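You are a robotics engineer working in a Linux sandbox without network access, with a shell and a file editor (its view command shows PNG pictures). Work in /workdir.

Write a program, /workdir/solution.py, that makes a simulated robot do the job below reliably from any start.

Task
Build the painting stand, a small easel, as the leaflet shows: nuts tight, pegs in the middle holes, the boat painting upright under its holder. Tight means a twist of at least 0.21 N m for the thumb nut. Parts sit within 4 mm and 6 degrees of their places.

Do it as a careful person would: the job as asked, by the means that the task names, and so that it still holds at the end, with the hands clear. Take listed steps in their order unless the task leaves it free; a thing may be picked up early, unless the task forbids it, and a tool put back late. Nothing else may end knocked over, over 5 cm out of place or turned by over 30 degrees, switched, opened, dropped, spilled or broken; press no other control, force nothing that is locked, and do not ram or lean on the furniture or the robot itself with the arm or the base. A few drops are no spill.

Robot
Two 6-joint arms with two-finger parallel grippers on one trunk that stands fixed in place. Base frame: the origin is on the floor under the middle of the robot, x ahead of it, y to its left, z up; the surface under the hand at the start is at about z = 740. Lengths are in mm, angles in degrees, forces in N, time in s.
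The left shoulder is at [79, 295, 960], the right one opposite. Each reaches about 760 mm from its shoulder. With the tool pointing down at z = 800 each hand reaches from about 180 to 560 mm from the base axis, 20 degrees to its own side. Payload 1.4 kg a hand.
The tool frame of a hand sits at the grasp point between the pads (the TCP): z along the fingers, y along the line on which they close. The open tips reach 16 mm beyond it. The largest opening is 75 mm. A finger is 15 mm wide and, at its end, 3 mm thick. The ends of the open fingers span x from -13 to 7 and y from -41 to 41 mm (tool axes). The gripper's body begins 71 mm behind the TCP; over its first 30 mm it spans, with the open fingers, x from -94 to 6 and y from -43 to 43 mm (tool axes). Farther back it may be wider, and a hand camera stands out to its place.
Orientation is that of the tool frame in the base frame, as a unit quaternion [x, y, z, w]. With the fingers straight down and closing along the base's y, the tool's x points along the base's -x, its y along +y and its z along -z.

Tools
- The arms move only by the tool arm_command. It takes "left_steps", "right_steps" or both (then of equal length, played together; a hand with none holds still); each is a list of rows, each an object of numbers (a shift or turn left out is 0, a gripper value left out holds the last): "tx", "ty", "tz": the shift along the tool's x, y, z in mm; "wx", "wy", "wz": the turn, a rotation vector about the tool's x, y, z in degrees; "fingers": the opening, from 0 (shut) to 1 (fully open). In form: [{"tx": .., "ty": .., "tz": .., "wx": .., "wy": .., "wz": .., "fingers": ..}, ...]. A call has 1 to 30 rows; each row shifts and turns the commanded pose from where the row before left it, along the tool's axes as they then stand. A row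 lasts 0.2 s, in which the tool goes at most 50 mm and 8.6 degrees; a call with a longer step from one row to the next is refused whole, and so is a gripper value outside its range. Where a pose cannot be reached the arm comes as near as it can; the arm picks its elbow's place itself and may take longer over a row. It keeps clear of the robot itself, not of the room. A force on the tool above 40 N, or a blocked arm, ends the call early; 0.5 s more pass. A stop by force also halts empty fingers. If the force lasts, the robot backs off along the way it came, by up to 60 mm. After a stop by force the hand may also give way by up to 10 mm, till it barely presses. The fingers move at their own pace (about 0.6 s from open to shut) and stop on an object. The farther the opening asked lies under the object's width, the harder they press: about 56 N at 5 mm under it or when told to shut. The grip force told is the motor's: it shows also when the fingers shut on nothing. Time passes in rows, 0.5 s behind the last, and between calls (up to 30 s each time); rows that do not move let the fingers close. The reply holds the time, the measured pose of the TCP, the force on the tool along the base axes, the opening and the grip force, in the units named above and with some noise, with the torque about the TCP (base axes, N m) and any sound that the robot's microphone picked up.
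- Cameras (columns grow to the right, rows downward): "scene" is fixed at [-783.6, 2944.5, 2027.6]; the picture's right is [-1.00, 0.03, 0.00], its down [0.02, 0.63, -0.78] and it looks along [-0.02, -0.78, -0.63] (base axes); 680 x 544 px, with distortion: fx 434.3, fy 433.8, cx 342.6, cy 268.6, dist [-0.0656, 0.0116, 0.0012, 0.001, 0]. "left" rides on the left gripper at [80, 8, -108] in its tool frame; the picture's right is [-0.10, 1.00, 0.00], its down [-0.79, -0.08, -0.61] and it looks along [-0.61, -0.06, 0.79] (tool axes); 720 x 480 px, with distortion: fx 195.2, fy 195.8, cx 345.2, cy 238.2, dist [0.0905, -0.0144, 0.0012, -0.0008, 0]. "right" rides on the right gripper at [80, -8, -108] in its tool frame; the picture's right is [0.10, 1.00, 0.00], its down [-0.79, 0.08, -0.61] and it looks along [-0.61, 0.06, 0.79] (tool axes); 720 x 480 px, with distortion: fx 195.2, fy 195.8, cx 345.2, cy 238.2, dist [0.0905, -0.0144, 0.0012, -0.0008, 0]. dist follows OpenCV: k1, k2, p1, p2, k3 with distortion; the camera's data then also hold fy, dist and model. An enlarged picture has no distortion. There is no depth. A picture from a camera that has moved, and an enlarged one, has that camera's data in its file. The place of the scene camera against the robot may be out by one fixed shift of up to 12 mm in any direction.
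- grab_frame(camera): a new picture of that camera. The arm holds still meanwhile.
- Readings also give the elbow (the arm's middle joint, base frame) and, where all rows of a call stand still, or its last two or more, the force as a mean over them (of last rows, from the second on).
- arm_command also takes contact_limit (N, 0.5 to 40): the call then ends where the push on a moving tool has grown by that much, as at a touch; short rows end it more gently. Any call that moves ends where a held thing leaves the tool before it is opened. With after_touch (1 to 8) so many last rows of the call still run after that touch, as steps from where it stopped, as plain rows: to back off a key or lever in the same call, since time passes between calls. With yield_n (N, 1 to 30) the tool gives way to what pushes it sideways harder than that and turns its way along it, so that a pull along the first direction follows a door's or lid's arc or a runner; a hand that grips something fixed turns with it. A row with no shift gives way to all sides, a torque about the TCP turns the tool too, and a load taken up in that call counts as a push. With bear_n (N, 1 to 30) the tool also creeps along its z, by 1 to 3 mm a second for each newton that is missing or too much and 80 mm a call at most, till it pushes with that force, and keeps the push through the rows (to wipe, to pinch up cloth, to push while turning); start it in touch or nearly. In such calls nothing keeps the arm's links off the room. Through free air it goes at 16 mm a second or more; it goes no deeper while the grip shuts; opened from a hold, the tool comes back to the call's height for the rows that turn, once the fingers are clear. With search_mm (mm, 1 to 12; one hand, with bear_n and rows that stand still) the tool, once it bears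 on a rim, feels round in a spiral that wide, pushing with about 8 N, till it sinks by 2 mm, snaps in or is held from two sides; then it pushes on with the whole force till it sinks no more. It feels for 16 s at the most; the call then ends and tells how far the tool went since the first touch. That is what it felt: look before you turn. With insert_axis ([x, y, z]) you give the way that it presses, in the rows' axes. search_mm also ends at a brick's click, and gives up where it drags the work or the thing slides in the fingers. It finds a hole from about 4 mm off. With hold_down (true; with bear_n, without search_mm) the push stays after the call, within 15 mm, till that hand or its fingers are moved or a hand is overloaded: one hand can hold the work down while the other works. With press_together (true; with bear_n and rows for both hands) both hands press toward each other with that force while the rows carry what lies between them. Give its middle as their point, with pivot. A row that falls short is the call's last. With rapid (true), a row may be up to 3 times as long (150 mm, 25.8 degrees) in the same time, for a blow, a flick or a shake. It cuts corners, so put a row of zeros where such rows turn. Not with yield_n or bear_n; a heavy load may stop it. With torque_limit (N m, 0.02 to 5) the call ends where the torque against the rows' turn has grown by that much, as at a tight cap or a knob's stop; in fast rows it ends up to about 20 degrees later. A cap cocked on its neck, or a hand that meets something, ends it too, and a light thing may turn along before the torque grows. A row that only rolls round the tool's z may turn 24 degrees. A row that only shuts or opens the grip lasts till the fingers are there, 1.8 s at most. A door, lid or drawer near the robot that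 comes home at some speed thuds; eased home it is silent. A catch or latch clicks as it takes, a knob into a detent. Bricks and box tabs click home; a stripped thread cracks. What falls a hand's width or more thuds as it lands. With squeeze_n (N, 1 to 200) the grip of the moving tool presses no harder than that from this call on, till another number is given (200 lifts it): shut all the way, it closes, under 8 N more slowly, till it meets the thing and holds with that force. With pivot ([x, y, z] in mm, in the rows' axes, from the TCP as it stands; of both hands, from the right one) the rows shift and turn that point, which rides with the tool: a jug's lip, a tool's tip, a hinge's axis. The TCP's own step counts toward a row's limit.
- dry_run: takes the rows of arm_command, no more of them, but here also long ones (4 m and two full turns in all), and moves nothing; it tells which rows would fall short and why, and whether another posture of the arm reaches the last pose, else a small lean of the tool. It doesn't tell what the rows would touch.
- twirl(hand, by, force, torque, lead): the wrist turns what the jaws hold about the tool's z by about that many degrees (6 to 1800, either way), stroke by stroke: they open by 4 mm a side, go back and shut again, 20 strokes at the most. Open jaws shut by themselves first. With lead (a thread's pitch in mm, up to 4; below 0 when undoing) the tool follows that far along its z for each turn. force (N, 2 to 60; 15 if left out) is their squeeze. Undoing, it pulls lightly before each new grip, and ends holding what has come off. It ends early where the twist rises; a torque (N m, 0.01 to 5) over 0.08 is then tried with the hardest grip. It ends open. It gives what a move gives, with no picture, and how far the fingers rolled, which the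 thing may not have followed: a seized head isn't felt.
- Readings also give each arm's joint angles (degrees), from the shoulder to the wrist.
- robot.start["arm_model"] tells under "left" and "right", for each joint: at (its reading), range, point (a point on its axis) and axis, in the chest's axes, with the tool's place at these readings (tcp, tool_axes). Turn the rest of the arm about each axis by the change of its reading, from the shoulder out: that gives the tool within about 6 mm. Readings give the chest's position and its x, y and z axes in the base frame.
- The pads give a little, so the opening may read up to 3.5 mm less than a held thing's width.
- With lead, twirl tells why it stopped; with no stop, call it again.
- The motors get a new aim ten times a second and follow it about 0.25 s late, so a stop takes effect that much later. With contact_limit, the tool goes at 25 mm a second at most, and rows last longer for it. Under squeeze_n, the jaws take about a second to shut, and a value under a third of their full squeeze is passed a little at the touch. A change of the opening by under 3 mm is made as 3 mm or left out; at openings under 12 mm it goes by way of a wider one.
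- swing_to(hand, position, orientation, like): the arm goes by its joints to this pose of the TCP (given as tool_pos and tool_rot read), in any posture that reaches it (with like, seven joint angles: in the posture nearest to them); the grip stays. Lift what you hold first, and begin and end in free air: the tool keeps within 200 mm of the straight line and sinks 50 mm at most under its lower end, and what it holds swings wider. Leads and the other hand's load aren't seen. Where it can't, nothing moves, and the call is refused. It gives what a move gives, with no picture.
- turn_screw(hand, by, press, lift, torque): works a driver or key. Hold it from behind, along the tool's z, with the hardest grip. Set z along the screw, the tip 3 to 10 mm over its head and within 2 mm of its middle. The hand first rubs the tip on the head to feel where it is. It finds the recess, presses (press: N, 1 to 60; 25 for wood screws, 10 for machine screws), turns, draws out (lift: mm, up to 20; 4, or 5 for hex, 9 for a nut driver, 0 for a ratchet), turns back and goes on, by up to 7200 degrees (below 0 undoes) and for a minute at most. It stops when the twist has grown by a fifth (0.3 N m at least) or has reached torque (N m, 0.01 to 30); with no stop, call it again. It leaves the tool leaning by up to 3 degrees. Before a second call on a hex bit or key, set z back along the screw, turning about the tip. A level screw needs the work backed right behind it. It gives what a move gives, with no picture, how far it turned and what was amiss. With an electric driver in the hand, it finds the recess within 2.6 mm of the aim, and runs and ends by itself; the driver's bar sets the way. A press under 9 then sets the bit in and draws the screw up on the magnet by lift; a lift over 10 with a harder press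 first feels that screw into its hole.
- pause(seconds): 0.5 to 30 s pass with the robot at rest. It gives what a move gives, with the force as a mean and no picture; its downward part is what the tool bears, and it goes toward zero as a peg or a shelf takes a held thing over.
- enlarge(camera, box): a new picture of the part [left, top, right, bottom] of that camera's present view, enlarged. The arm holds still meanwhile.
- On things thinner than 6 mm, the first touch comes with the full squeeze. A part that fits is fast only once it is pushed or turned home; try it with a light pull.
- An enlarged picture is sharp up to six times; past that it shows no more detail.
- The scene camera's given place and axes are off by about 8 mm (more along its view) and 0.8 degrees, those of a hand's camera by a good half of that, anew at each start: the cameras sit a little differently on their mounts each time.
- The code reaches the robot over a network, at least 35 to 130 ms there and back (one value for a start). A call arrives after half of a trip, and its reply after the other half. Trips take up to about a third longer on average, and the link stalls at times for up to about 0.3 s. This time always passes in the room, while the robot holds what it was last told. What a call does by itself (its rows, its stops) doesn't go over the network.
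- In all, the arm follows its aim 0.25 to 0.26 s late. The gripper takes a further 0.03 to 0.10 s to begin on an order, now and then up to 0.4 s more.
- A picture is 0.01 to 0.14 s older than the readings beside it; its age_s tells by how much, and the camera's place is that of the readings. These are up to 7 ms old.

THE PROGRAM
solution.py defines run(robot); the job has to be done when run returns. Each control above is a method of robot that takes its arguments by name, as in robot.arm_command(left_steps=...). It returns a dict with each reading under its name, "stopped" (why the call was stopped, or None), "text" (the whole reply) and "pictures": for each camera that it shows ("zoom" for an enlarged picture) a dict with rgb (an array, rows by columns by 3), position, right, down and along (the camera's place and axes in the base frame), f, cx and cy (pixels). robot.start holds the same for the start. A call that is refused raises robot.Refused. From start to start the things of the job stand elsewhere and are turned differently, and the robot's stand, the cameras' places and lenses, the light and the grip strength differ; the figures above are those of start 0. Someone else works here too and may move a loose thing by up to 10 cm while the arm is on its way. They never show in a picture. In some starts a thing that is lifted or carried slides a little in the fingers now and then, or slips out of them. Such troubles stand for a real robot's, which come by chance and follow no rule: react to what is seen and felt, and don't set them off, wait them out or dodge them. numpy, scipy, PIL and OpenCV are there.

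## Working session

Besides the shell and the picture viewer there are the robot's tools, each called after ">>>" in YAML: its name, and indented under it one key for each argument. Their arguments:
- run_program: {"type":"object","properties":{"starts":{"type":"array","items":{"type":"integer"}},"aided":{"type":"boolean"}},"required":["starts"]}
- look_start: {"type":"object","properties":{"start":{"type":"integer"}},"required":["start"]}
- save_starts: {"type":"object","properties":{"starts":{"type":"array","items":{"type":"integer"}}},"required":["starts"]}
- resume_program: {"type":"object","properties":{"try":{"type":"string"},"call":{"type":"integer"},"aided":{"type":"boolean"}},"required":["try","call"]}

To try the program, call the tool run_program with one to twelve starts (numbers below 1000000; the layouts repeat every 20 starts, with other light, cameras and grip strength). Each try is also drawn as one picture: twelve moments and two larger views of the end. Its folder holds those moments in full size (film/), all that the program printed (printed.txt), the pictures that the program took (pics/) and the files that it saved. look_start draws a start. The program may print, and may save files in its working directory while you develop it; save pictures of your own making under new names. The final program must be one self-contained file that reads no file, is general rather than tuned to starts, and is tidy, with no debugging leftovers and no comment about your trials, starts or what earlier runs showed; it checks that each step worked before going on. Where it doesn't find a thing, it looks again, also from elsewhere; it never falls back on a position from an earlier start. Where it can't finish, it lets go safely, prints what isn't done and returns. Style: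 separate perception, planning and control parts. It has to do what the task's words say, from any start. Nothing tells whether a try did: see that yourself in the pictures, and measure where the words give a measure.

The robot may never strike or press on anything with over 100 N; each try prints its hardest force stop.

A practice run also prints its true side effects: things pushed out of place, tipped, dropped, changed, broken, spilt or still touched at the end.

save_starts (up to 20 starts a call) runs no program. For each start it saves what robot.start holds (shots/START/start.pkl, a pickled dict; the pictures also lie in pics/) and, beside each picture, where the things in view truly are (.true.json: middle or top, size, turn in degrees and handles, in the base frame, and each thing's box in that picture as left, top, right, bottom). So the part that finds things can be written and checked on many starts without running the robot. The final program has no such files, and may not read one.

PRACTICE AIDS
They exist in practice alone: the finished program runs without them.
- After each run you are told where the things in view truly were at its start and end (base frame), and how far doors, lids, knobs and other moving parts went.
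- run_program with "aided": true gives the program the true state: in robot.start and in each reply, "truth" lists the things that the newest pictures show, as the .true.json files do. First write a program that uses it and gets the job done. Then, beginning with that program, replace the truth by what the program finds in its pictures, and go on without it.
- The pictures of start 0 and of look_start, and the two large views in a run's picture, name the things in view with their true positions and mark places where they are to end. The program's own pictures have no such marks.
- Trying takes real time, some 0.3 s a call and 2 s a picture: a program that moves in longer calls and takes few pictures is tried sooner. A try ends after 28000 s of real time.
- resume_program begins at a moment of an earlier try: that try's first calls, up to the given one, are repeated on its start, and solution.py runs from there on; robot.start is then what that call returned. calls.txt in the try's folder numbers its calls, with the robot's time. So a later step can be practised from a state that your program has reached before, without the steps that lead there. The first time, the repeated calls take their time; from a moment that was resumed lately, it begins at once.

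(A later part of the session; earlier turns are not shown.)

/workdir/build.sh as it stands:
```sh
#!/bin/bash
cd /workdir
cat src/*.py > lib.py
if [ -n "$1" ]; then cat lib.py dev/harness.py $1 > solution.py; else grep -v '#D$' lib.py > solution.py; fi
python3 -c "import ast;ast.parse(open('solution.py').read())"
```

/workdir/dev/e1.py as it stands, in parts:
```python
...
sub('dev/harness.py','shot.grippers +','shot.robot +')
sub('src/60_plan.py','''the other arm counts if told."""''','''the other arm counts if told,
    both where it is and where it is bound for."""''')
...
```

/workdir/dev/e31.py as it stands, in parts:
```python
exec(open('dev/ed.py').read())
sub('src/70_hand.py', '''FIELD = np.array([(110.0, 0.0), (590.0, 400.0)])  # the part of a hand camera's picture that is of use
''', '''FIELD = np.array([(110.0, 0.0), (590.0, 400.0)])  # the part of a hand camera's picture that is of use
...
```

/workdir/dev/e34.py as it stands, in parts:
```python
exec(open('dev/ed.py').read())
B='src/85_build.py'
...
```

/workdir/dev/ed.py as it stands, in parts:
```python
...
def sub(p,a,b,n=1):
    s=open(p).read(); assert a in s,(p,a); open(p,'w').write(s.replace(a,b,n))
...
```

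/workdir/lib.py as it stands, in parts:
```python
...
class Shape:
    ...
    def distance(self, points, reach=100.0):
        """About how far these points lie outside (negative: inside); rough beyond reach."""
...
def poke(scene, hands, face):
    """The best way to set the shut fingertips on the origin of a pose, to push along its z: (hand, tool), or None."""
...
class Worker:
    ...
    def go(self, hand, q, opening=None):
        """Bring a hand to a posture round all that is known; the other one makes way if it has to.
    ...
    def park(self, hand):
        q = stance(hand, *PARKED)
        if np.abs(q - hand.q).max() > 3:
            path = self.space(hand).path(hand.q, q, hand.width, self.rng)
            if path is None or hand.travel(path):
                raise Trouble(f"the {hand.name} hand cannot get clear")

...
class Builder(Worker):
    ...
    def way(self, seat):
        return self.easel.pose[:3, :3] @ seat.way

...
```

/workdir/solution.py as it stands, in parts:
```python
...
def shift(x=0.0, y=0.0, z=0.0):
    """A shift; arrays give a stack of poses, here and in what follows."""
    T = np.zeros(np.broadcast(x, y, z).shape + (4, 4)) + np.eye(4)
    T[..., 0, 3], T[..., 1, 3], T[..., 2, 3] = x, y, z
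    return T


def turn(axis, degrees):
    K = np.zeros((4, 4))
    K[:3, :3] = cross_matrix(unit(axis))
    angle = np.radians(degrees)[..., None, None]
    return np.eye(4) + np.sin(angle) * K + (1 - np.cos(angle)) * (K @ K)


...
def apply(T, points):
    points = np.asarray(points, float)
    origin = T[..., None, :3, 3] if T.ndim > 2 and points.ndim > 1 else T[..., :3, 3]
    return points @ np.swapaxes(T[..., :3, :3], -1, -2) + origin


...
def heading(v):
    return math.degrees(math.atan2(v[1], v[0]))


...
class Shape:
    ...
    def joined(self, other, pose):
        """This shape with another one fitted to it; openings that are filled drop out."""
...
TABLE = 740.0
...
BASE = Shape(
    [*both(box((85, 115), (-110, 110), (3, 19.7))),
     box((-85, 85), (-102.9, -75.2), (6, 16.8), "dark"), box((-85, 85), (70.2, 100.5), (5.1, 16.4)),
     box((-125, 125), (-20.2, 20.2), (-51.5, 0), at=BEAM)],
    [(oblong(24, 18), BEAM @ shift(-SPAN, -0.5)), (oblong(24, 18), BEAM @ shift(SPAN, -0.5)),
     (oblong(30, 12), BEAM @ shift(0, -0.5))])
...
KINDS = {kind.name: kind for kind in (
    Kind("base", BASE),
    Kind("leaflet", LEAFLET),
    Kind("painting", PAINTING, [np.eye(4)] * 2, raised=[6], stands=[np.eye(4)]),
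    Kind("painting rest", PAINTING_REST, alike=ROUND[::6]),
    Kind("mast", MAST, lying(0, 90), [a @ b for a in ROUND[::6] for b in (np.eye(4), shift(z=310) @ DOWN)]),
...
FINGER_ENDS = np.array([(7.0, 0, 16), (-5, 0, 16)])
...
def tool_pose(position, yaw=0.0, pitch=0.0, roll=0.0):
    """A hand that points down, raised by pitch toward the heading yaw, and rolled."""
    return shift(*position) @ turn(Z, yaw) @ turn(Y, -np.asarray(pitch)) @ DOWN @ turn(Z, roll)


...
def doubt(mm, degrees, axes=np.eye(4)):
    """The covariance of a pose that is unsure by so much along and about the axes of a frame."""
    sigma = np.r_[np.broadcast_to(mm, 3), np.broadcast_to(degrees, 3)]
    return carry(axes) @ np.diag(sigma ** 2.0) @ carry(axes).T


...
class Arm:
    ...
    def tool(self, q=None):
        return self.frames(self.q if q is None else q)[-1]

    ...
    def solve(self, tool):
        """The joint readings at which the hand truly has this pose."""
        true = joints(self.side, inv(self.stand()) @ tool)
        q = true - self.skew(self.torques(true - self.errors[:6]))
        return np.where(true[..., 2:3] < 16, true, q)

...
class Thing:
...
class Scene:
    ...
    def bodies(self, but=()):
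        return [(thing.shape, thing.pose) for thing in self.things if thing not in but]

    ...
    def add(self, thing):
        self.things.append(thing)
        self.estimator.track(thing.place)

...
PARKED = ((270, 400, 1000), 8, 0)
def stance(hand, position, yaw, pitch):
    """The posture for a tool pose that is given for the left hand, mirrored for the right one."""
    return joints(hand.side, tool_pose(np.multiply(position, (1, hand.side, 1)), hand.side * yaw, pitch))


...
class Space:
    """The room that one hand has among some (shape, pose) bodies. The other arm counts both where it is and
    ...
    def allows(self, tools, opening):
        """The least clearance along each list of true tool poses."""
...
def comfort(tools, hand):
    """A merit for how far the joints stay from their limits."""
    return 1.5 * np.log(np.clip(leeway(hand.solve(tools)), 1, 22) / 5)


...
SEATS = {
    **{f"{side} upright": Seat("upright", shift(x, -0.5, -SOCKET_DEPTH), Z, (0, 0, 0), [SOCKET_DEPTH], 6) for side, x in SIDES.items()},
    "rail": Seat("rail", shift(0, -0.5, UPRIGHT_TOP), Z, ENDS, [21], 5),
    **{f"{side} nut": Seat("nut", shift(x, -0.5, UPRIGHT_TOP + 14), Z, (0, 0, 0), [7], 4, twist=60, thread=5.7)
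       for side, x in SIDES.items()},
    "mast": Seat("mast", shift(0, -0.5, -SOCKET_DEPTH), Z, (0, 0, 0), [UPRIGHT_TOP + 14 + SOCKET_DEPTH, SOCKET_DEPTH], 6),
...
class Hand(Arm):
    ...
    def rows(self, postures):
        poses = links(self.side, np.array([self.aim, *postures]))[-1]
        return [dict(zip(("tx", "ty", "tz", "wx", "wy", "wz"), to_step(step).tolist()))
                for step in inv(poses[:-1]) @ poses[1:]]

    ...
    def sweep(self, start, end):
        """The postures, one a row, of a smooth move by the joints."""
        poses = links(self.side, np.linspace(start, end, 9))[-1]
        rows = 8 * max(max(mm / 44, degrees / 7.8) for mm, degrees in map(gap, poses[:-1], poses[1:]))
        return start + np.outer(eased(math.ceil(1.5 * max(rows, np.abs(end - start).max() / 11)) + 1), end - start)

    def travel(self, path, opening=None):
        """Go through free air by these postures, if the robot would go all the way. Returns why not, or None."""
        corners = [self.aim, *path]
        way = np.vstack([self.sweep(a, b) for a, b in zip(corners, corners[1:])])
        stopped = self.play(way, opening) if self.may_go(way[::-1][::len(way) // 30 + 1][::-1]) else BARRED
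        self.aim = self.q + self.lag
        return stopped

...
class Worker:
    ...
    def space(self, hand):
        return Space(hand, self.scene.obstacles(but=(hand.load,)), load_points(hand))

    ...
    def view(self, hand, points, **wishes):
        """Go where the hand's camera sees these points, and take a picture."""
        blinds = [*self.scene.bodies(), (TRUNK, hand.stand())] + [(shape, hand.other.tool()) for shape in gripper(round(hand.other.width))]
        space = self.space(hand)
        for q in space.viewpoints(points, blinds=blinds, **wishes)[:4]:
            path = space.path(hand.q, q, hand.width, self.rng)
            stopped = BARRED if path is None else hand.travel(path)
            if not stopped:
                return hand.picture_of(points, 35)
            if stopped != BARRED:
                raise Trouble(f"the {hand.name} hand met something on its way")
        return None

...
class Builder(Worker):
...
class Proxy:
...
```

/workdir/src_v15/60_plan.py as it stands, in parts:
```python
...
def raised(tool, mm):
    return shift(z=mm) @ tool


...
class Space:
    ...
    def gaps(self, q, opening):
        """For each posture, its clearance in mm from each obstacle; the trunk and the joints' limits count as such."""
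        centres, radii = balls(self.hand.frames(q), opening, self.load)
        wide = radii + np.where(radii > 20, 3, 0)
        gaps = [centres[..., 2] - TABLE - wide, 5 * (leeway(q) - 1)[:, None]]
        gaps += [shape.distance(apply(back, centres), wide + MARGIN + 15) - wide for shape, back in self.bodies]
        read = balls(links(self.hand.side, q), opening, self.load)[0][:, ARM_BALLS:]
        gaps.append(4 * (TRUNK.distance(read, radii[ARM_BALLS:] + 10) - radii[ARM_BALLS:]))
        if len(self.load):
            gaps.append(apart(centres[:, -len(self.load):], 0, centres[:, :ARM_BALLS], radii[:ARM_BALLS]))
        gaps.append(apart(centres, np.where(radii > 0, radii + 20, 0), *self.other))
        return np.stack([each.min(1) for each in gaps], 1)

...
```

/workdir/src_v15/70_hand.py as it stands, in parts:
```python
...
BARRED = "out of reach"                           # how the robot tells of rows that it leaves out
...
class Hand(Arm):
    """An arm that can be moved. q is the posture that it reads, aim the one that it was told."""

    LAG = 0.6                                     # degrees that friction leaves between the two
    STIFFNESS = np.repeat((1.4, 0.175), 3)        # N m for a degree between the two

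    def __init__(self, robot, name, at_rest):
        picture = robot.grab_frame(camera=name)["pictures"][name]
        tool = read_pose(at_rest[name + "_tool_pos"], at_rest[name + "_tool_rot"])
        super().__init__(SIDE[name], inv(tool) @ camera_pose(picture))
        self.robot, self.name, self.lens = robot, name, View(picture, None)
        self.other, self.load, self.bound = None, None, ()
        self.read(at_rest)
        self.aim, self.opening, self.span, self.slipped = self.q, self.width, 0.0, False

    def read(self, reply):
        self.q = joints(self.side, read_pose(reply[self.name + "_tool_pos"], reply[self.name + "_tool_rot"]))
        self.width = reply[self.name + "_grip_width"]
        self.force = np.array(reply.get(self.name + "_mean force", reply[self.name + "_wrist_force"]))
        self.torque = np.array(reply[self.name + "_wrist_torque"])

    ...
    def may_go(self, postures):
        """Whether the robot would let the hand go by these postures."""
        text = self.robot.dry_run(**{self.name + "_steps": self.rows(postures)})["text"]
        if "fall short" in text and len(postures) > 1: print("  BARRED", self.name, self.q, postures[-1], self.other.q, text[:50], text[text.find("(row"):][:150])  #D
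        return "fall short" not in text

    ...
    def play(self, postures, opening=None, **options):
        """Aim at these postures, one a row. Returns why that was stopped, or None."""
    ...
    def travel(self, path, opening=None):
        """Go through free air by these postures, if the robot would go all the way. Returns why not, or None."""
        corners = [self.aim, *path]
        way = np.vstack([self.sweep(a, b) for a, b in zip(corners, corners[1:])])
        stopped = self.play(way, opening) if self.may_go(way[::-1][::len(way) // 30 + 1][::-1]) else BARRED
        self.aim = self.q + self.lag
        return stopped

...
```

```bash
cd /workdir && grep -h -o "BARRED.*" runs/*/log.txt | cut -c1-330 | head -5; grep -h -o "REFUSED.*" runs/*/log.txt | cut -c1-250 | head -3; sed -n '/^class Arm/,/^class Place/p' solution.py | head -60; cat > dev/t17.py <<'E'
def run(robot):
    R = Proxy(robot); w = Builder(R)
    for h in sorted(w.hands, key=lambda hand: -abs(hand.tool()[1, 3])): h.travel([stance(h, *PARKED)])
    E_ = BASE
    for n, s in SEATS.items():
        if n == 'painting': break
        E_ = E_.joined(s.kind.shape, s.sag @ s.pose)
    pose = shift(339, -114, TABLE) @ turn(Z, -87)
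    t = Thing(KINDS['base'], pose, doubt(1, 1)); t.shape = E_; w.scene.add(t)
    seat = SEATS['right peg']; face = pose @ seat.sag @ seat.pose; way = face[:3, 2]
    yaw, pitch, roll = (a.ravel() for a in np.meshgrid(np.arange(-45, 46, 15), np.arange(30, 81, 10), np.arange(-90, 91, 30)))
    tools = tool_pose((0, 0, 0), heading(way) + yaw, pitch, roll)
    ends = apply(tools, FINGER_ENDS)
    tips = np.einsum("ij,ijk->ik", softmax(ends @ way, axis=1), ends)
    tools = shift(*(face[:3, 3] - tips).T) @ tools
    hand = w.hands[1]; sp = Space(hand, w.scene.bodies(), later=True)
    room = sp.allows(np.array([shift(*-way * mm) @ tools for mm in (7, 20, 40)]), 0)
    merit = np.where(room > -8, np.minimum(room, 6) + comfort(tools, hand) + 8 * tools[:, :3, 2] @ way, -np.inf)
    shown = 0
    for k in np.argsort(-merit)[:14]:
        q = hand.solve(shift(*-way * 40) @ tools[k])
        path = w.space(hand).path(hand.q, q, 0, w.rng)
        if path is None: print('no path'); continue
        corners = [hand.aim, *path]
        wy = np.vstack([hand.sweep(a, b) for a, b in zip(corners, corners[1:])]); wy = wy[::-1][::len(wy) // 30 + 1][::-1]
        text = robot.dry_run(right_steps=hand.rows(wy))['text']
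        bad = 'fall short' in text
        print(yaw[k], pitch[k], roll[k], round(room[k], 1), round(merit[k], 1), q, len(wy), text[:600 if shown < 2 else 60] if bad else 'ok'); shown += bad
E
./build.sh dev/t17.py
```

```text
REFUSED left [ 75.9  70.7  66.  -61.1 170.5 -16.5] [-28.6  36.5 101.9  82.   22.8 -92.1] out of reach, approached as far as the arm can: row 1 (row 1: the arm would meet the robot's body; short by 4.0 mm and 1.0 degrees)
REFUSED left [ 75.9  70.9  65.7 -61.3 170.6 -16.8] [-28.6  36.5 101.9  82.   22.8 -92.1] out of reach, approached as far as the arm can: row 1 (row 1: the arm would meet the robot's body; short by 12.0 mm and 2.0 degrees)
REFUSED left [ 75.9  70.7  66.  -61.1 170.5 -16.5] [-28.5  36.6 101.8  82.1  22.9 -92.2] out of reach, approached as far as the arm can: row 1 (row 1: the arm would meet the robot's body; short by 8.0 mm and 2.0 degrees)
class Arm:
    """The true pose of a hand at given readings. Its errors are learnt from pictures:
    joint zeros, the stand's shift and tilt, the joints' give under weight, the camera's seat."""

    USUAL = np.r_[np.zeros(11), 0.05, 0.03, 0.35, 0.8, 0.0, np.zeros(6)]
    SPREAD = np.r_[1.0, 1.0, 1.5, 3.0, 3.0, 3.0, 12, 12, 12, 0.8, 0.8, 0.04, 0.06, 0.3, 0.5, 0.7, 3, 3, 5, 0.5, 0.5, 0.5]
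    WEIGHTS = np.array([0.0137, 0.0098, 0.0044, 0.0039, 0.0078])
    CENTRES = [(0, 0, 130), (120, 0, 55), (0, 0, -50), (0, 0, -10), (-25, 0, -95)]

    def __init__(self, side, seat):
        self.side, self.seat = side, seat
        self.root = shift(60, 300 * side, 960)
        self.errors = self.USUAL.copy()
        self.q, self.width = np.zeros(6), WIDEST

    def axes(self, frames):
        """A point on the axis of each joint but the first, and its direction."""
        shoulder, elbow, wrist, palm = frames[:4]
        ways = [T[..., :3, 1] for T in (shoulder, elbow, wrist)] + [self.side * palm[..., :3, k] for k in (0, 2)]
        return np.stack([T[..., :3, 3] for T in (shoulder, elbow, wrist, palm, palm)], -2), np.stack(ways, -2)

    def torques(self, q):
        """Gravity's torque in N m on all joints but the first."""
        frames = links(self.side, q)
        points, ways = self.axes(frames)
        beyond = np.triu(np.ones((5, 5))) * self.WEIGHTS
        centres = np.stack([apply(T, centre) for T, centre in zip(frames, self.CENTRES)], -2)
        levers = beyond @ centres - beyond.sum(1)[:, None] * points
        return levers[..., 0] * ways[..., 1] - levers[..., 1] * ways[..., 0]

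    def stand(self):
        return about(self.root, from_step(np.r_[self.errors[6:11], 0]))

    def skew(self, torques):
        """By how much the joints truly stand off their readings."""
        return self.errors[:6] + np.insert(self.errors[11:16] * torques, 0, 0, axis=-1)

    def frames(self, q):
        stand = self.stand()
        return [stand @ T for T in links(self.side, q + self.skew(self.torques(q)))]

    def tool(self, q=None):
        return self.frames(self.q if q is None else q)[-1]

    def mount(self):
        """The camera's pose in the tool frame."""
        return self.seat @ from_step(self.errors[16:])

    def solve(self, tool):
        """The joint readings at which the hand truly has this pose."""
        true = joints(self.side, inv(self.stand()) @ tool)
        q = true - self.skew(self.torques(true - self.errors[:6]))
        return np.where(true[..., 2:3] < 16, true, q)

    def slopes(self, q):
        """The tool's steps (base frame) for a unit of each error."""
        stand, torques = self.stand(), self.torques(q)
        points, ways = self.axes(links(self.side, q + self.skew(torques)))
        points, ways = np.vstack([self.root[:3, 3], points]), np.vstack([-self.side * Z, ways])
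        screws = carry(stand) @ np.c_[np.radians(np.cross(points, ways)), ways].T
```

>>> run_program:
  starts: [174]
  aided: true

```text
start 174: the program ran to its end; ended at 14 s after 21 calls; force stops 0; side effects: none; picture: runs/081_start174/film.png
truly, at the start (base frame, mm): easel base middle [380.0, -141.0, 775.0], turned -3.0 degrees; easel upright middle [291.0, 152.0, 749.0], turned -2.0 degrees; ledge peg middle [329.0, -347.0, 758.0], turned -124.0 degrees; easel upright middle [338.0, 170.0, 749.0], turned -2.0 degrees; ledge peg middle [296.0, -397.0, 758.0], turned -124.0 degrees; easel mast middle [206.0, 152.0, 746.0], turned -9.0 degrees; cross rail middle [400.0, 177.0, 747.0], turned -93.0 degrees; canvas ledge middle [471.0, 158.0, 755.0], turned 85.0 degrees; canvas holder middle [201.0, -434.0, 751.0], turned -166.0 degrees; boat painting middle [494.0, -432.0, 836.0], turned -98.0 degrees; thumb nut middle [195.0, -281.0, 747.0], turned -96.0 degrees; thumb nut middle [191.0, -559.0, 747.0], turned 70.0 degrees; peg rest middle [309.0, -369.0, 749.0], turned -124.0 degrees; slotted rest middle [494.0, -432.0, 755.0], turned -98.0 degrees
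truly, at the end (base frame, mm): easel base middle [380.0, -141.0, 775.0], turned -3.0 degrees; easel upright middle [291.0, 152.0, 749.0], turned -2.0 degrees; ledge peg middle [329.0, -347.0, 758.0], turned -124.0 degrees; easel upright middle [338.0, 170.0, 749.0], turned -2.0 degrees; ledge peg middle [296.0, -397.0, 758.0], turned -124.0 degrees; easel mast middle [206.0, 152.0, 746.0], turned -9.0 degrees; cross rail middle [400.0, 177.0, 747.0], turned -93.0 degrees; canvas ledge middle [471.0, 158.0, 755.0], turned 85.0 degrees; canvas holder middle [201.0, -434.0, 751.0], turned -166.0 degrees; boat painting middle [494.0, -432.0, 836.0], turned -98.0 degrees; thumb nut middle [195.0, -281.0, 747.0], turned -96.0 degrees; thumb nut middle [191.0, -559.0, 747.0], turned 70.0 degrees; peg rest middle [309.0, -369.0, 749.0], turned -124.0 degrees; slotted rest middle [494.0, -432.0, 755.0], turned -98.0 degrees
-15 40 0 6.9 13.3 [ 48.4 -34.9 160.2  31.7 124.1  53.4] 19 ok
-30 40 -30 6.5 13.2 [ 54.2 -16.6 150.7  38.3 129.7  48.5] 15 ok
-30 40 0 6.5 13.2 [ 51.6 -23.1 153.9  39.5 129.3  75.2] 21 ok
-45 50 -60 6.3 13.0 [ 62.    6.1 139.5  50.4 138.3  51.3] 23 ok
-30 40 30 5.7 12.7 [ 51.5 -29.  157.5  41.6 129.2 105.1] 20 ok
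0 40 -90 5.7 12.6 [ 65.8 -30.1 164.6  24.1 125.2 -33.9] 25 right hand would fall short: row 23, 24 (row 23: the arm would meet the robot's body; short by 3.0 mm and 2.0 degrees; no clear posture reaches the last pose from here; it does with the tool turned by [-1.0, 15.0, 0.0] degrees about the base axes)
-15 30 30 6.0 12.6 [ 34.4 -36.1 158.1  35.8 111.3  72.3] 13 ok
0 30 30 5.8 12.4 [ 27.2 -40.2 160.2  31.7 101.8  51.3] 19 ok
-15 30 0 5.6 12.2 [ 38.3 -30.  154.9  34.4 112.7  46.2] 18 ok
-45 40 0 5.8 12.2 [ 52.1 -12.4 146.8  48.8 130.1  95.3] 20 ok
-15 30 -90 5.5 12.2 [ 56.3 -19.2 153.5  33.3 117.9 -24.7] 22 ok
0 30 60 5.9 12.1 [ 23.  -46.4 163.6  33.9  99.8  77.5] 14 ok
15 30 30 5.6 12.1 [ 19.5 -40.5 160.6  29.4  90.7  31.3] 17 ok
15 30 60 5.8 12.0 [ 12.6 -44.3 163.3  30.6  87.2  55.3] 14 ok
```

```bash
cd /workdir && python3 - <<'E'
exec(open('dev/ed.py').read())
p='src/70_hand.py'
sub(p,'''    """An arm that can be moved. q is the posture that it reads, aim the one that it was told."""''','''    """An arm that can be moved. q is the posture that it reads, aim the one that it was told;
    barred are those that the robot would not let it go to."""''')
sub(p,'''self.other, self.load, self.bound = None, None, ()''','''self.other, self.load, self.bound, self.barred = None, None, (), []''')
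sub(p,'''        stopped = self.play(way, opening) if self.may_go(way[::-1][::len(way) // 30 + 1][::-1]) else BARRED
''','''        samples = way[::-1][::len(way) // 30 + 1][::-1]
        if self.may_go(samples):
            stopped = self.play(way, opening)
        else:
            first = next((q for k, q in enumerate(samples) if not self.may_go(samples[:k + 1])), way[-1])
            stopped, self.barred = BARRED, [*self.barred, first, way[-1]]
''')
p='src/60_plan.py'
sub(p,'''        """For each posture, its clearance in mm from each obstacle; the trunk and the joints' limits count as such."""''','''        """For each posture, its clearance in mm from each obstacle; the trunk, the joints' limits
        and postures that the robot has refused count as such."""''')
sub(p,'''        gaps += [shape.distance(apply(back''','''        gaps += [5 * (np.abs(q - barred).max(1, keepdims=True) - 6) for barred in self.hand.barred]
        gaps += [shape.distance(apply(back''')
E
python3 - <<'E'
s=open('/workdir/dev/t17.py').read()
s=s[:s.index("    shown = 0")]+'''
    k = np.flatnonzero((yaw == 0) & (pitch == 40) & (roll == -90))[0]
    q = hand.solve(shift(*-way * 40) @ tools[k])
    for _ in range(2):
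        try: w.go(hand, q, 0); print('went')
        except Trouble as t: print(t, np.array(hand.barred), 'calls', R.n)
    room2 = sp.allows(np.array([shift(*-way * mm) @ tools for mm in (7, 20, 40)]), 0)
    print('room', room[k], room2[k], 'feasible', (room > 2).sum(), (room2 > 2).sum())
    hand.barred.append(stance(hand, *PARKED))
    h, tool = poke(w.scene, w.hands, face); print(h.name, h.solve(tool))
    up = raised(shift(*-way * 40) @ tool, 60)
    w.go(h, h.solve(up), 0); print('there', h.q); w.park(h); print('parked', h.q)
'''
open('/workdir/dev/t17.py','w').write(s)
E
./build.sh dev/t17.py
```

```text
(no output)
```

>>> run_program:
  starts: [174]
  aided: true

```text
start 174: the program ran to its end; ended at 32 s after 40 calls; force stops 0; side effects: none; picture: runs/082_start174/film.png
truly, at the start (base frame, mm): easel base middle [380.0, -141.0, 775.0], turned -3.0 degrees; easel upright middle [291.0, 152.0, 749.0], turned -2.0 degrees; ledge peg middle [329.0, -347.0, 758.0], turned -124.0 degrees; easel upright middle [338.0, 170.0, 749.0], turned -2.0 degrees; ledge peg middle [296.0, -397.0, 758.0], turned -124.0 degrees; easel mast middle [206.0, 152.0, 746.0], turned -9.0 degrees; cross rail middle [400.0, 177.0, 747.0], turned -93.0 degrees; canvas ledge middle [471.0, 158.0, 755.0], turned 85.0 degrees; canvas holder middle [201.0, -434.0, 751.0], turned -166.0 degrees; boat painting middle [494.0, -432.0, 836.0], turned -98.0 degrees; thumb nut middle [195.0, -281.0, 747.0], turned -96.0 degrees; thumb nut middle [191.0, -559.0, 747.0], turned 70.0 degrees; peg rest middle [309.0, -369.0, 749.0], turned -124.0 degrees; slotted rest middle [494.0, -432.0, 755.0], turned -98.0 degrees
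truly, at the end (base frame, mm): easel base middle [380.0, -141.0, 775.0], turned -3.0 degrees; easel upright middle [291.0, 152.0, 749.0], turned -2.0 degrees; ledge peg middle [329.0, -347.0, 758.0], turned -124.0 degrees; easel upright middle [338.0, 170.0, 749.0], turned -2.0 degrees; ledge peg middle [296.0, -397.0, 758.0], turned -124.0 degrees; easel mast middle [206.0, 152.0, 746.0], turned -9.0 degrees; cross rail middle [400.0, 177.0, 747.0], turned -93.0 degrees; canvas ledge middle [471.0, 158.0, 755.0], turned 85.0 degrees; canvas holder middle [201.0, -434.0, 751.0], turned -166.0 degrees; boat painting middle [494.0, -432.0, 836.0], turned -98.0 degrees; thumb nut middle [195.0, -281.0, 747.0], turned -96.0 degrees; thumb nut middle [191.0, -559.0, 747.0], turned 70.0 degrees; peg rest middle [309.0, -369.0, 749.0], turned -124.0 degrees; slotted rest middle [494.0, -432.0, 755.0], turned -98.0 degrees
  BARRED right [-22.6   0.9  99.2  79.8  90.1 -14.7] [ 65.8 -30.1 164.6  24.1 125.2 -33.9] [-22.6   1.3  99.   79.7  90.4 -14.5] right hand would fall short: row 25 (row 25: the a (row 25: the arm would meet the robot's body; short by 5.0 mm and 2.0 degrees; no clear posture reaches the last pose from here; it does with the tool
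  BARRED right [-22.6   0.9  99.2  79.8  90.1 -14.7] [ 65.8 -30.1 164.6  24.1 125.2 -33.9] [-22.6   1.3  99.   79.7  90.4 -14.5] right hand would fall short: row 25 (row 25: the a (row 25: the arm would meet the robot's body; short by 5.0 mm and 2.0 degrees; no clear posture reaches the last pose from here; it does with the tool
the right hand was stopped on its way [[ 65.8 -30.1 164.6  24.1 125.2 -33.9]
 [ 65.8 -30.1 164.6  24.1 125.2 -33.9]] calls 33
  REFUSED right [ 61.7 -29.1 162.3  26.8 123.7 -33.1] [-22.7   1.1  99.1  79.7  90.3 -14.6] out of reach, approached as far as the arm can: row 23 (row 23: the arm would meet the robot's body; short by 3.0 mm and 2.0 degrees)
right joints allow a turn about the 
the right hand was stopped on its way [[ 65.8 -30.1 164.6  24.1 125.2 -33.9]
 [ 65.8 -30.1 164.6  24.1 125.2 -33.9]] calls 35
room 5.722786828731415 -30.0 feasible 37 36
right [ 38.3 -25.6 158.   18.9 119.8  42.7]
there [ 48.6 -40.  148.5  48.  124.6  52.9]
parked [-21.7   0.2  99.4  79.8  90.3 -14.2]
```

```bash
cd /workdir && python3 - <<'E'
exec(open('dev/ed.py').read())
p='src/70_hand.py'
sub(p,'''            first = next((q for k, q in enumerate(samples) if not self.may_go(samples[:k + 1])), way[-1])
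            stopped, self.barred = BARRED, [*self.barred, first, way[-1]]
''','''            stopped = BARRED
            self.barred.append(next((q for k, q in enumerate(samples) if not self.may_go(samples[:k + 1])), way[-1]))
        if stopped == BARRED:
            self.barred.append(way[-1])
''')
E
./build.sh && python3 dev/unused.py && cp solution.py final_083.py && diff final_079.py solution.py
```

```text
140 0
1280c1280,1281
<         """For each posture, its clearance in mm from each obstacle; the trunk and the joints' limits count as such."""
---
>         """For each posture, its clearance in mm from each obstacle; the trunk, the joints' limits
>         and postures that the robot has refused count as such."""
1283a1285
>         gaps += [5 * (np.abs(q - barred).max(1, keepdims=True) - 6) for barred in self.hand.barred]
1863c1865,1866
<     """An arm that can be moved. q is the posture that it reads, aim the one that it was told."""
---
>     """An arm that can be moved. q is the posture that it reads, aim the one that it was told;
>     barred are those that the robot would not let it go to."""
1873c1876
<         self.other, self.load, self.bound = None, None, ()
---
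>         self.other, self.load, self.bound, self.barred = None, None, (), []
1952c1955,1962
<         stopped = self.play(way, opening) if self.may_go(way[::-1][::len(way) // 30 + 1][::-1]) else BARRED
---
>         samples = way[::-1][::len(way) // 30 + 1][::-1]
>         if self.may_go(samples):
>             stopped = self.play(way, opening)
>         else:
>             stopped = BARRED
>             self.barred.append(next((q for k, q in enumerate(samples) if not self.may_go(samples[:k + 1])), way[-1]))
>         if stopped == BARRED:
>             self.barred.append(way[-1])
```

>>> run_program:
  starts: [179,180,181,182,183,184]

```text
start 179: the program ran to its end; ended at 1835 s after 1178 calls; force stops 0; side effects: none; picture: runs/083_start179/film.png
truly, at the start (base frame, mm): easel base middle [352.0, 45.0, 775.0], turned -175.0 degrees; easel upright middle [285.0, 331.0, 749.0], turned -3.0 degrees; ledge peg middle [406.0, -136.0, 758.0], turned -98.0 degrees; easel upright middle [339.0, 318.0, 749.0], turned 1.0 degrees; ledge peg middle [397.0, -197.0, 758.0], turned -98.0 degrees; easel mast middle [206.0, 361.0, 746.0], turned 5.0 degrees; cross rail middle [393.0, 340.0, 747.0], turned -86.0 degrees; canvas ledge middle [468.0, 358.0, 755.0], turned 85.0 degrees; canvas holder middle [321.0, -346.0, 751.0], turned 35.0 degrees; boat painting middle [514.0, -240.0, 836.0], turned -128.0 degrees; thumb nut middle [197.0, -152.0, 747.0], turned -93.0 degrees; thumb nut middle [427.0, -404.0, 747.0], turned -77.0 degrees; peg rest middle [397.0, -166.0, 749.0], turned -98.0 degrees; slotted rest middle [514.0, -240.0, 755.0], turned -128.0 degrees; leaflet middle [644.0, 290.0, 873.0], turned -82.0 degrees
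truly, at the end (base frame, mm): easel base middle [323.0, 58.0, 775.0], turned -97.0 degrees; easel upright middle [335.0, 157.0, 871.0], turned 83.0 degrees; ledge peg middle [277.0, -38.0, 844.0], turned -103.0 degrees; easel upright middle [311.0, -41.0, 871.0], turned 83.0 degrees; ledge peg middle [301.0, 162.0, 844.0], turned -99.0 degrees; easel mast middle [330.0, 57.0, 920.0], turned 83.0 degrees; cross rail middle [336.0, 57.0, 962.0], turned -97.0 degrees; canvas ledge middle [289.0, 63.0, 857.0], turned -97.0 degrees; canvas holder middle [337.0, 56.0, 1042.0], turned -99.0 degrees; boat painting middle [314.0, 59.0, 950.0], turned -97.0 degrees; thumb nut middle [349.0, 155.0, 976.0], turned -45.0 degrees; thumb nut middle [326.0, -43.0, 976.0], turned -118.0 degrees; peg rest middle [397.0, -166.0, 749.0], turned -99.0 degrees; slotted rest middle [508.0, -237.0, 755.0], turned -128.0 degrees; leaflet middle [644.0, 290.0, 873.0], turned -82.0 degrees
Trouble: the holder has slipped out of the fingers
The stand is built.

start 180: the program ran to its end; ended at 1725 s after 1142 calls; force stops 0; side effects: none; picture: runs/083_start180/film.png
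truly, at the start (base frame, mm): easel base middle [449.0, 26.0, 775.0], turned 176.0 degrees; easel upright middle [367.0, 372.0, 749.0], turned -14.0 degrees; ledge peg middle [440.0, -197.0, 758.0], turned -88.0 degrees; easel upright middle [450.0, 296.0, 749.0], turned 4.0 degrees; ledge peg middle [442.0, -258.0, 758.0], turned -88.0 degrees; easel mast middle [298.0, 349.0, 746.0], turned 0.0 degrees; cross rail middle [516.0, 345.0, 747.0], turned -83.0 degrees; canvas ledge middle [589.0, 315.0, 755.0], turned -88.0 degrees; canvas holder middle [311.0, -219.0, 751.0], turned -168.0 degrees; boat painting middle [652.0, -179.0, 836.0], turned -101.0 degrees; thumb nut middle [276.0, -151.0, 747.0], turned -84.0 degrees; thumb nut middle [670.0, -296.0, 747.0], turned -91.0 degrees; peg rest middle [437.0, -227.0, 749.0], turned -88.0 degrees
truly, at the end (base frame, mm): easel base middle [344.0, 31.0, 775.0], turned -99.0 degrees; easel upright middle [328.0, -67.0, 871.0], turned 81.0 degrees; ledge peg middle [326.0, 135.0, 844.0], turned -105.0 degrees; easel upright middle [359.0, 130.0, 871.0], turned 81.0 degrees; ledge peg middle [294.0, -61.0, 844.0], turned -112.0 degrees; easel mast middle [351.0, 30.0, 920.0], turned 81.0 degrees; cross rail middle [357.0, 30.0, 962.0], turned -99.0 degrees; canvas ledge middle [309.0, 37.0, 857.0], turned -99.0 degrees; canvas holder middle [356.0, 29.0, 1043.0], turned -99.0 degrees; boat painting middle [335.0, 34.0, 950.0], turned -99.0 degrees; thumb nut middle [374.0, 128.0, 976.0], turned -75.0 degrees; thumb nut middle [342.0, -69.0, 976.0], turned -98.0 degrees; peg rest middle [437.0, -227.0, 749.0], turned -88.0 degrees
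The stand is built.

start 181: the program ran to its end; ended at 1658 s after 1047 calls; force stops 0; side effects: none; picture: runs/083_start181/film.png
truly, at the start (base frame, mm): easel base middle [445.0, -19.0, 775.0], turned 176.0 degrees; easel upright middle [275.0, 339.0, 749.0], turned 10.0 degrees; ledge peg middle [263.0, -185.0, 758.0], turned -95.0 degrees; easel upright middle [349.0, 294.0, 749.0], turned -4.0 degrees; ledge peg middle [258.0, -246.0, 758.0], turned -95.0 degrees; easel mast middle [200.0, 354.0, 746.0], turned 4.0 degrees; cross rail middle [412.0, 327.0, 747.0], turned -90.0 degrees; canvas ledge middle [473.0, 302.0, 755.0], turned -94.0 degrees; canvas holder middle [370.0, -428.0, 751.0], turned -78.0 degrees; boat painting middle [461.0, -310.0, 836.0], turned -74.0 degrees; thumb nut middle [268.0, 69.0, 747.0], turned -123.0 degrees; thumb nut middle [282.0, -301.0, 747.0], turned -21.0 degrees; peg rest middle [256.0, -215.0, 749.0], turned -95.0 degrees; slotted rest middle [461.0, -310.0, 755.0], turned -74.0 degrees
truly, at the end (base frame, mm): easel base middle [329.0, 26.0, 775.0], turned -97.0 degrees; easel upright middle [342.0, 125.0, 871.0], turned 82.0 degrees; ledge peg middle [308.0, 130.0, 844.0], turned -111.0 degrees; easel upright middle [316.0, -73.0, 871.0], turned 82.0 degrees; ledge peg middle [282.0, -68.0, 844.0], turned -111.0 degrees; easel mast middle [336.0, 24.0, 920.0], turned -97.0 degrees; cross rail middle [342.0, 24.0, 962.0], turned -97.0 degrees; canvas ledge middle [294.0, 31.0, 857.0], turned -97.0 degrees; canvas holder middle [342.0, 23.0, 1042.0], turned -97.0 degrees; boat painting middle [319.0, 27.0, 950.0], turned -97.0 degrees; thumb nut middle [331.0, -75.0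, 976.0], turned -171.0 degrees; thumb nut middle [356.0, 123.0, 976.0], turned 17.0 degrees; peg rest middle [256.0, -216.0, 749.0], turned -94.0 degrees; slotted rest middle [458.0, -310.0, 755.0], turned -73.0 degrees; leaflet middle [675.0, 372.0, 873.0], turned -74.0 degrees
The stand is built.

start 182: the program ran to its end; ended at 2210 s after 1542 calls; force stops 0; side effects: none; picture: runs/083_start182/film.png
truly, at the start (base frame, mm): easel base middle [462.0, 46.0, 775.0], turned -179.0 degrees; easel upright middle [394.0, 341.0, 749.0], turned -1.0 degrees; ledge peg middle [526.0, -182.0, 758.0], turned -87.0 degrees; easel upright middle [450.0, 346.0, 749.0], turned -3.0 degrees; ledge peg middle [530.0, -243.0, 758.0], turned -87.0 degrees; easel mast middle [298.0, 368.0, 746.0], turned 4.0 degrees; cross rail middle [502.0, 365.0, 747.0], turned -92.0 degrees; canvas ledge middle [565.0, 344.0, 755.0], turned -93.0 degrees; canvas holder middle [332.0, -215.0, 751.0], turned -122.0 degrees; boat painting middle [656.0, -262.0, 836.0], turned -90.0 degrees; thumb nut middle [675.0, -31.0, 747.0], turned 89.0 degrees; thumb nut middle [394.0, -343.0, 747.0], turned -104.0 degrees; peg rest middle [524.0, -213.0, 749.0], turned -87.0 degrees; leaflet middle [755.0, 245.0, 873.0], turned -84.0 degrees
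truly, at the end (base frame, mm): easel base middle [339.0, 5.0, 775.0], turned -100.0 degrees; easel upright middle [356.0, 103.0, 871.0], turned 80.0 degrees; ledge peg middle [323.0, 108.0, 844.0], turned -106.0 degrees; easel upright middle [322.0, -94.0, 871.0], turned 80.0 degrees; ledge peg middle [288.0, -88.0, 844.0], turned -98.0 degrees; easel mast middle [346.0, 3.0, 920.0], turned 80.0 degrees; cross rail middle [352.0, 2.0, 962.0], turned 80.0 degrees; canvas ledge middle [304.0, 11.0, 857.0], turned -100.0 degrees; canvas holder middle [352.0, 2.0, 1042.0], turned -100.0 degrees; boat painting middle [330.0, 6.0, 950.0], turned -100.0 degrees; thumb nut middle [336.0, -96.0, 976.0], turned 73.0 degrees; thumb nut middle [371.0, 100.0, 976.0], turned 173.0 degrees; peg rest middle [524.0, -211.0, 749.0], turned -88.0 degrees
The stand is built.

start 183: the program ran to its end; ended at 1704 s after 1063 calls; force stops 0; side effects: none; picture: runs/083_start183/film.png
truly, at the start (base frame, mm): easel base middle [413.0, 52.0, 775.0], turned -91.0 degrees; easel upright middle [325.0, 309.0, 749.0], turned -5.0 degrees; ledge peg middle [446.0, -153.0, 758.0], turned -121.0 degrees; easel upright middle [392.0, 344.0, 749.0], turned -5.0 degrees; ledge peg middle [414.0, -205.0, 758.0], turned -121.0 degrees; easel mast middle [242.0, 322.0, 746.0], turned -5.0 degrees; cross rail middle [464.0, 332.0, 747.0], turned -100.0 degrees; canvas ledge middle [556.0, 336.0, 755.0], turned -88.0 degrees; canvas holder middle [328.0, -379.0, 751.0], turned -25.0 degrees; boat painting middle [564.0, -225.0, 836.0], turned -88.0 degrees; thumb nut middle [277.0, -128.0, 747.0], turned 91.0 degrees; thumb nut middle [486.0, -305.0, 747.0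], turned 173.0 degrees; peg rest middle [426.0, -176.0, 749.0], turned -121.0 degrees; slotted rest middle [564.0, -225.0, 755.0], turned -88.0 degrees
truly, at the end (base frame, mm): easel base middle [333.0, 59.0, 775.0], turned -98.0 degrees; easel upright middle [320.0, -40.0, 871.0], turned 82.0 degrees; ledge peg middle [286.0, -35.0, 844.0], turned -100.0 degrees; easel upright middle [346.0, 158.0, 871.0], turned 82.0 degrees; ledge peg middle [312.0, 163.0, 844.0], turned -111.0 degrees; easel mast middle [340.0, 58.0, 920.0], turned -98.0 degrees; cross rail middle [346.0, 57.0, 962.0], turned 83.0 degrees; canvas ledge middle [298.0, 64.0, 857.0], turned -97.0 degrees; canvas holder middle [346.0, 57.0, 1043.0], turned -98.0 degrees; boat painting middle [324.0, 60.0, 950.0], turned -97.0 degrees; thumb nut middle [361.0, 156.0, 976.0], turned 106.0 degrees; thumb nut middle [334.0, -42.0, 976.0], turned 134.0 degrees; peg rest middle [428.0, -179.0, 749.0], turned -121.0 degrees; slotted rest middle [576.0, -224.0, 755.0], turned -103.0 degrees
Trouble: the upright is not where it was
The stand is built.

start 184: the program ran to its end; ended at 1862 s after 1113 calls; force stops 0; side effects: none; picture: runs/083_start184/film.png
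truly, at the start (base frame, mm): easel base middle [406.0, 44.0, 775.0], turned 98.0 degrees; easel upright middle [278.0, 350.0, 749.0], turned 1.0 degrees; ledge peg middle [298.0, -162.0, 758.0], turned -87.0 degrees; easel upright middle [323.0, 343.0, 749.0], turned 2.0 degrees; ledge peg middle [301.0, -223.0, 758.0], turned -87.0 degrees; easel mast middle [204.0, 387.0, 746.0], turned 3.0 degrees; cross rail middle [375.0, 340.0, 747.0], turned -92.0 degrees; canvas ledge middle [460.0, 343.0, 755.0], turned -93.0 degrees; canvas holder middle [256.0, -371.0, 751.0], turned 89.0 degrees; boat painting middle [498.0, -240.0, 836.0], turned -101.0 degrees; thumb nut middle [218.0, 152.0, 747.0], turned -11.0 degrees; thumb nut middle [401.0, -287.0, 747.0], turned -65.0 degrees; peg rest middle [295.0, -192.0, 749.0], turned -87.0 degrees; slotted rest middle [498.0, -240.0, 755.0], turned -101.0 degrees; leaflet middle [690.0, 331.0, 873.0], turned -81.0 degrees
truly, at the end (base frame, mm): easel base middle [339.0, 51.0, 775.0], turned -104.0 degrees; easel upright middle [315.0, -46.0, 871.0], turned 76.0 degrees; ledge peg middle [330.0, 157.0, 844.0], turned -97.0 degrees; easel upright middle [363.0, 148.0, 871.0], turned 76.0 degrees; ledge peg middle [282.0, -39.0, 844.0], turned -110.0 degrees; easel mast middle [346.0, 50.0, 920.0], turned -104.0 degrees; cross rail middle [352.0, 48.0, 962.0], turned -104.0 degrees; canvas ledge middle [306.0, 59.0, 857.0], turned -104.0 degrees; canvas holder middle [352.0, 49.0, 1043.0], turned -104.0 degrees; boat painting middle [330.0, 51.0, 950.0], turned -104.0 degrees; thumb nut middle [377.0, 145.0, 976.0], turned 20.0 degrees; thumb nut middle [329.0, -50.0, 976.0], turned -27.0 degrees; peg rest middle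 [295.0, -192.0, 749.0], turned -87.0 degrees; slotted rest middle [497.0, -240.0, 755.0], turned -100.0 degrees
The stand is built.
```

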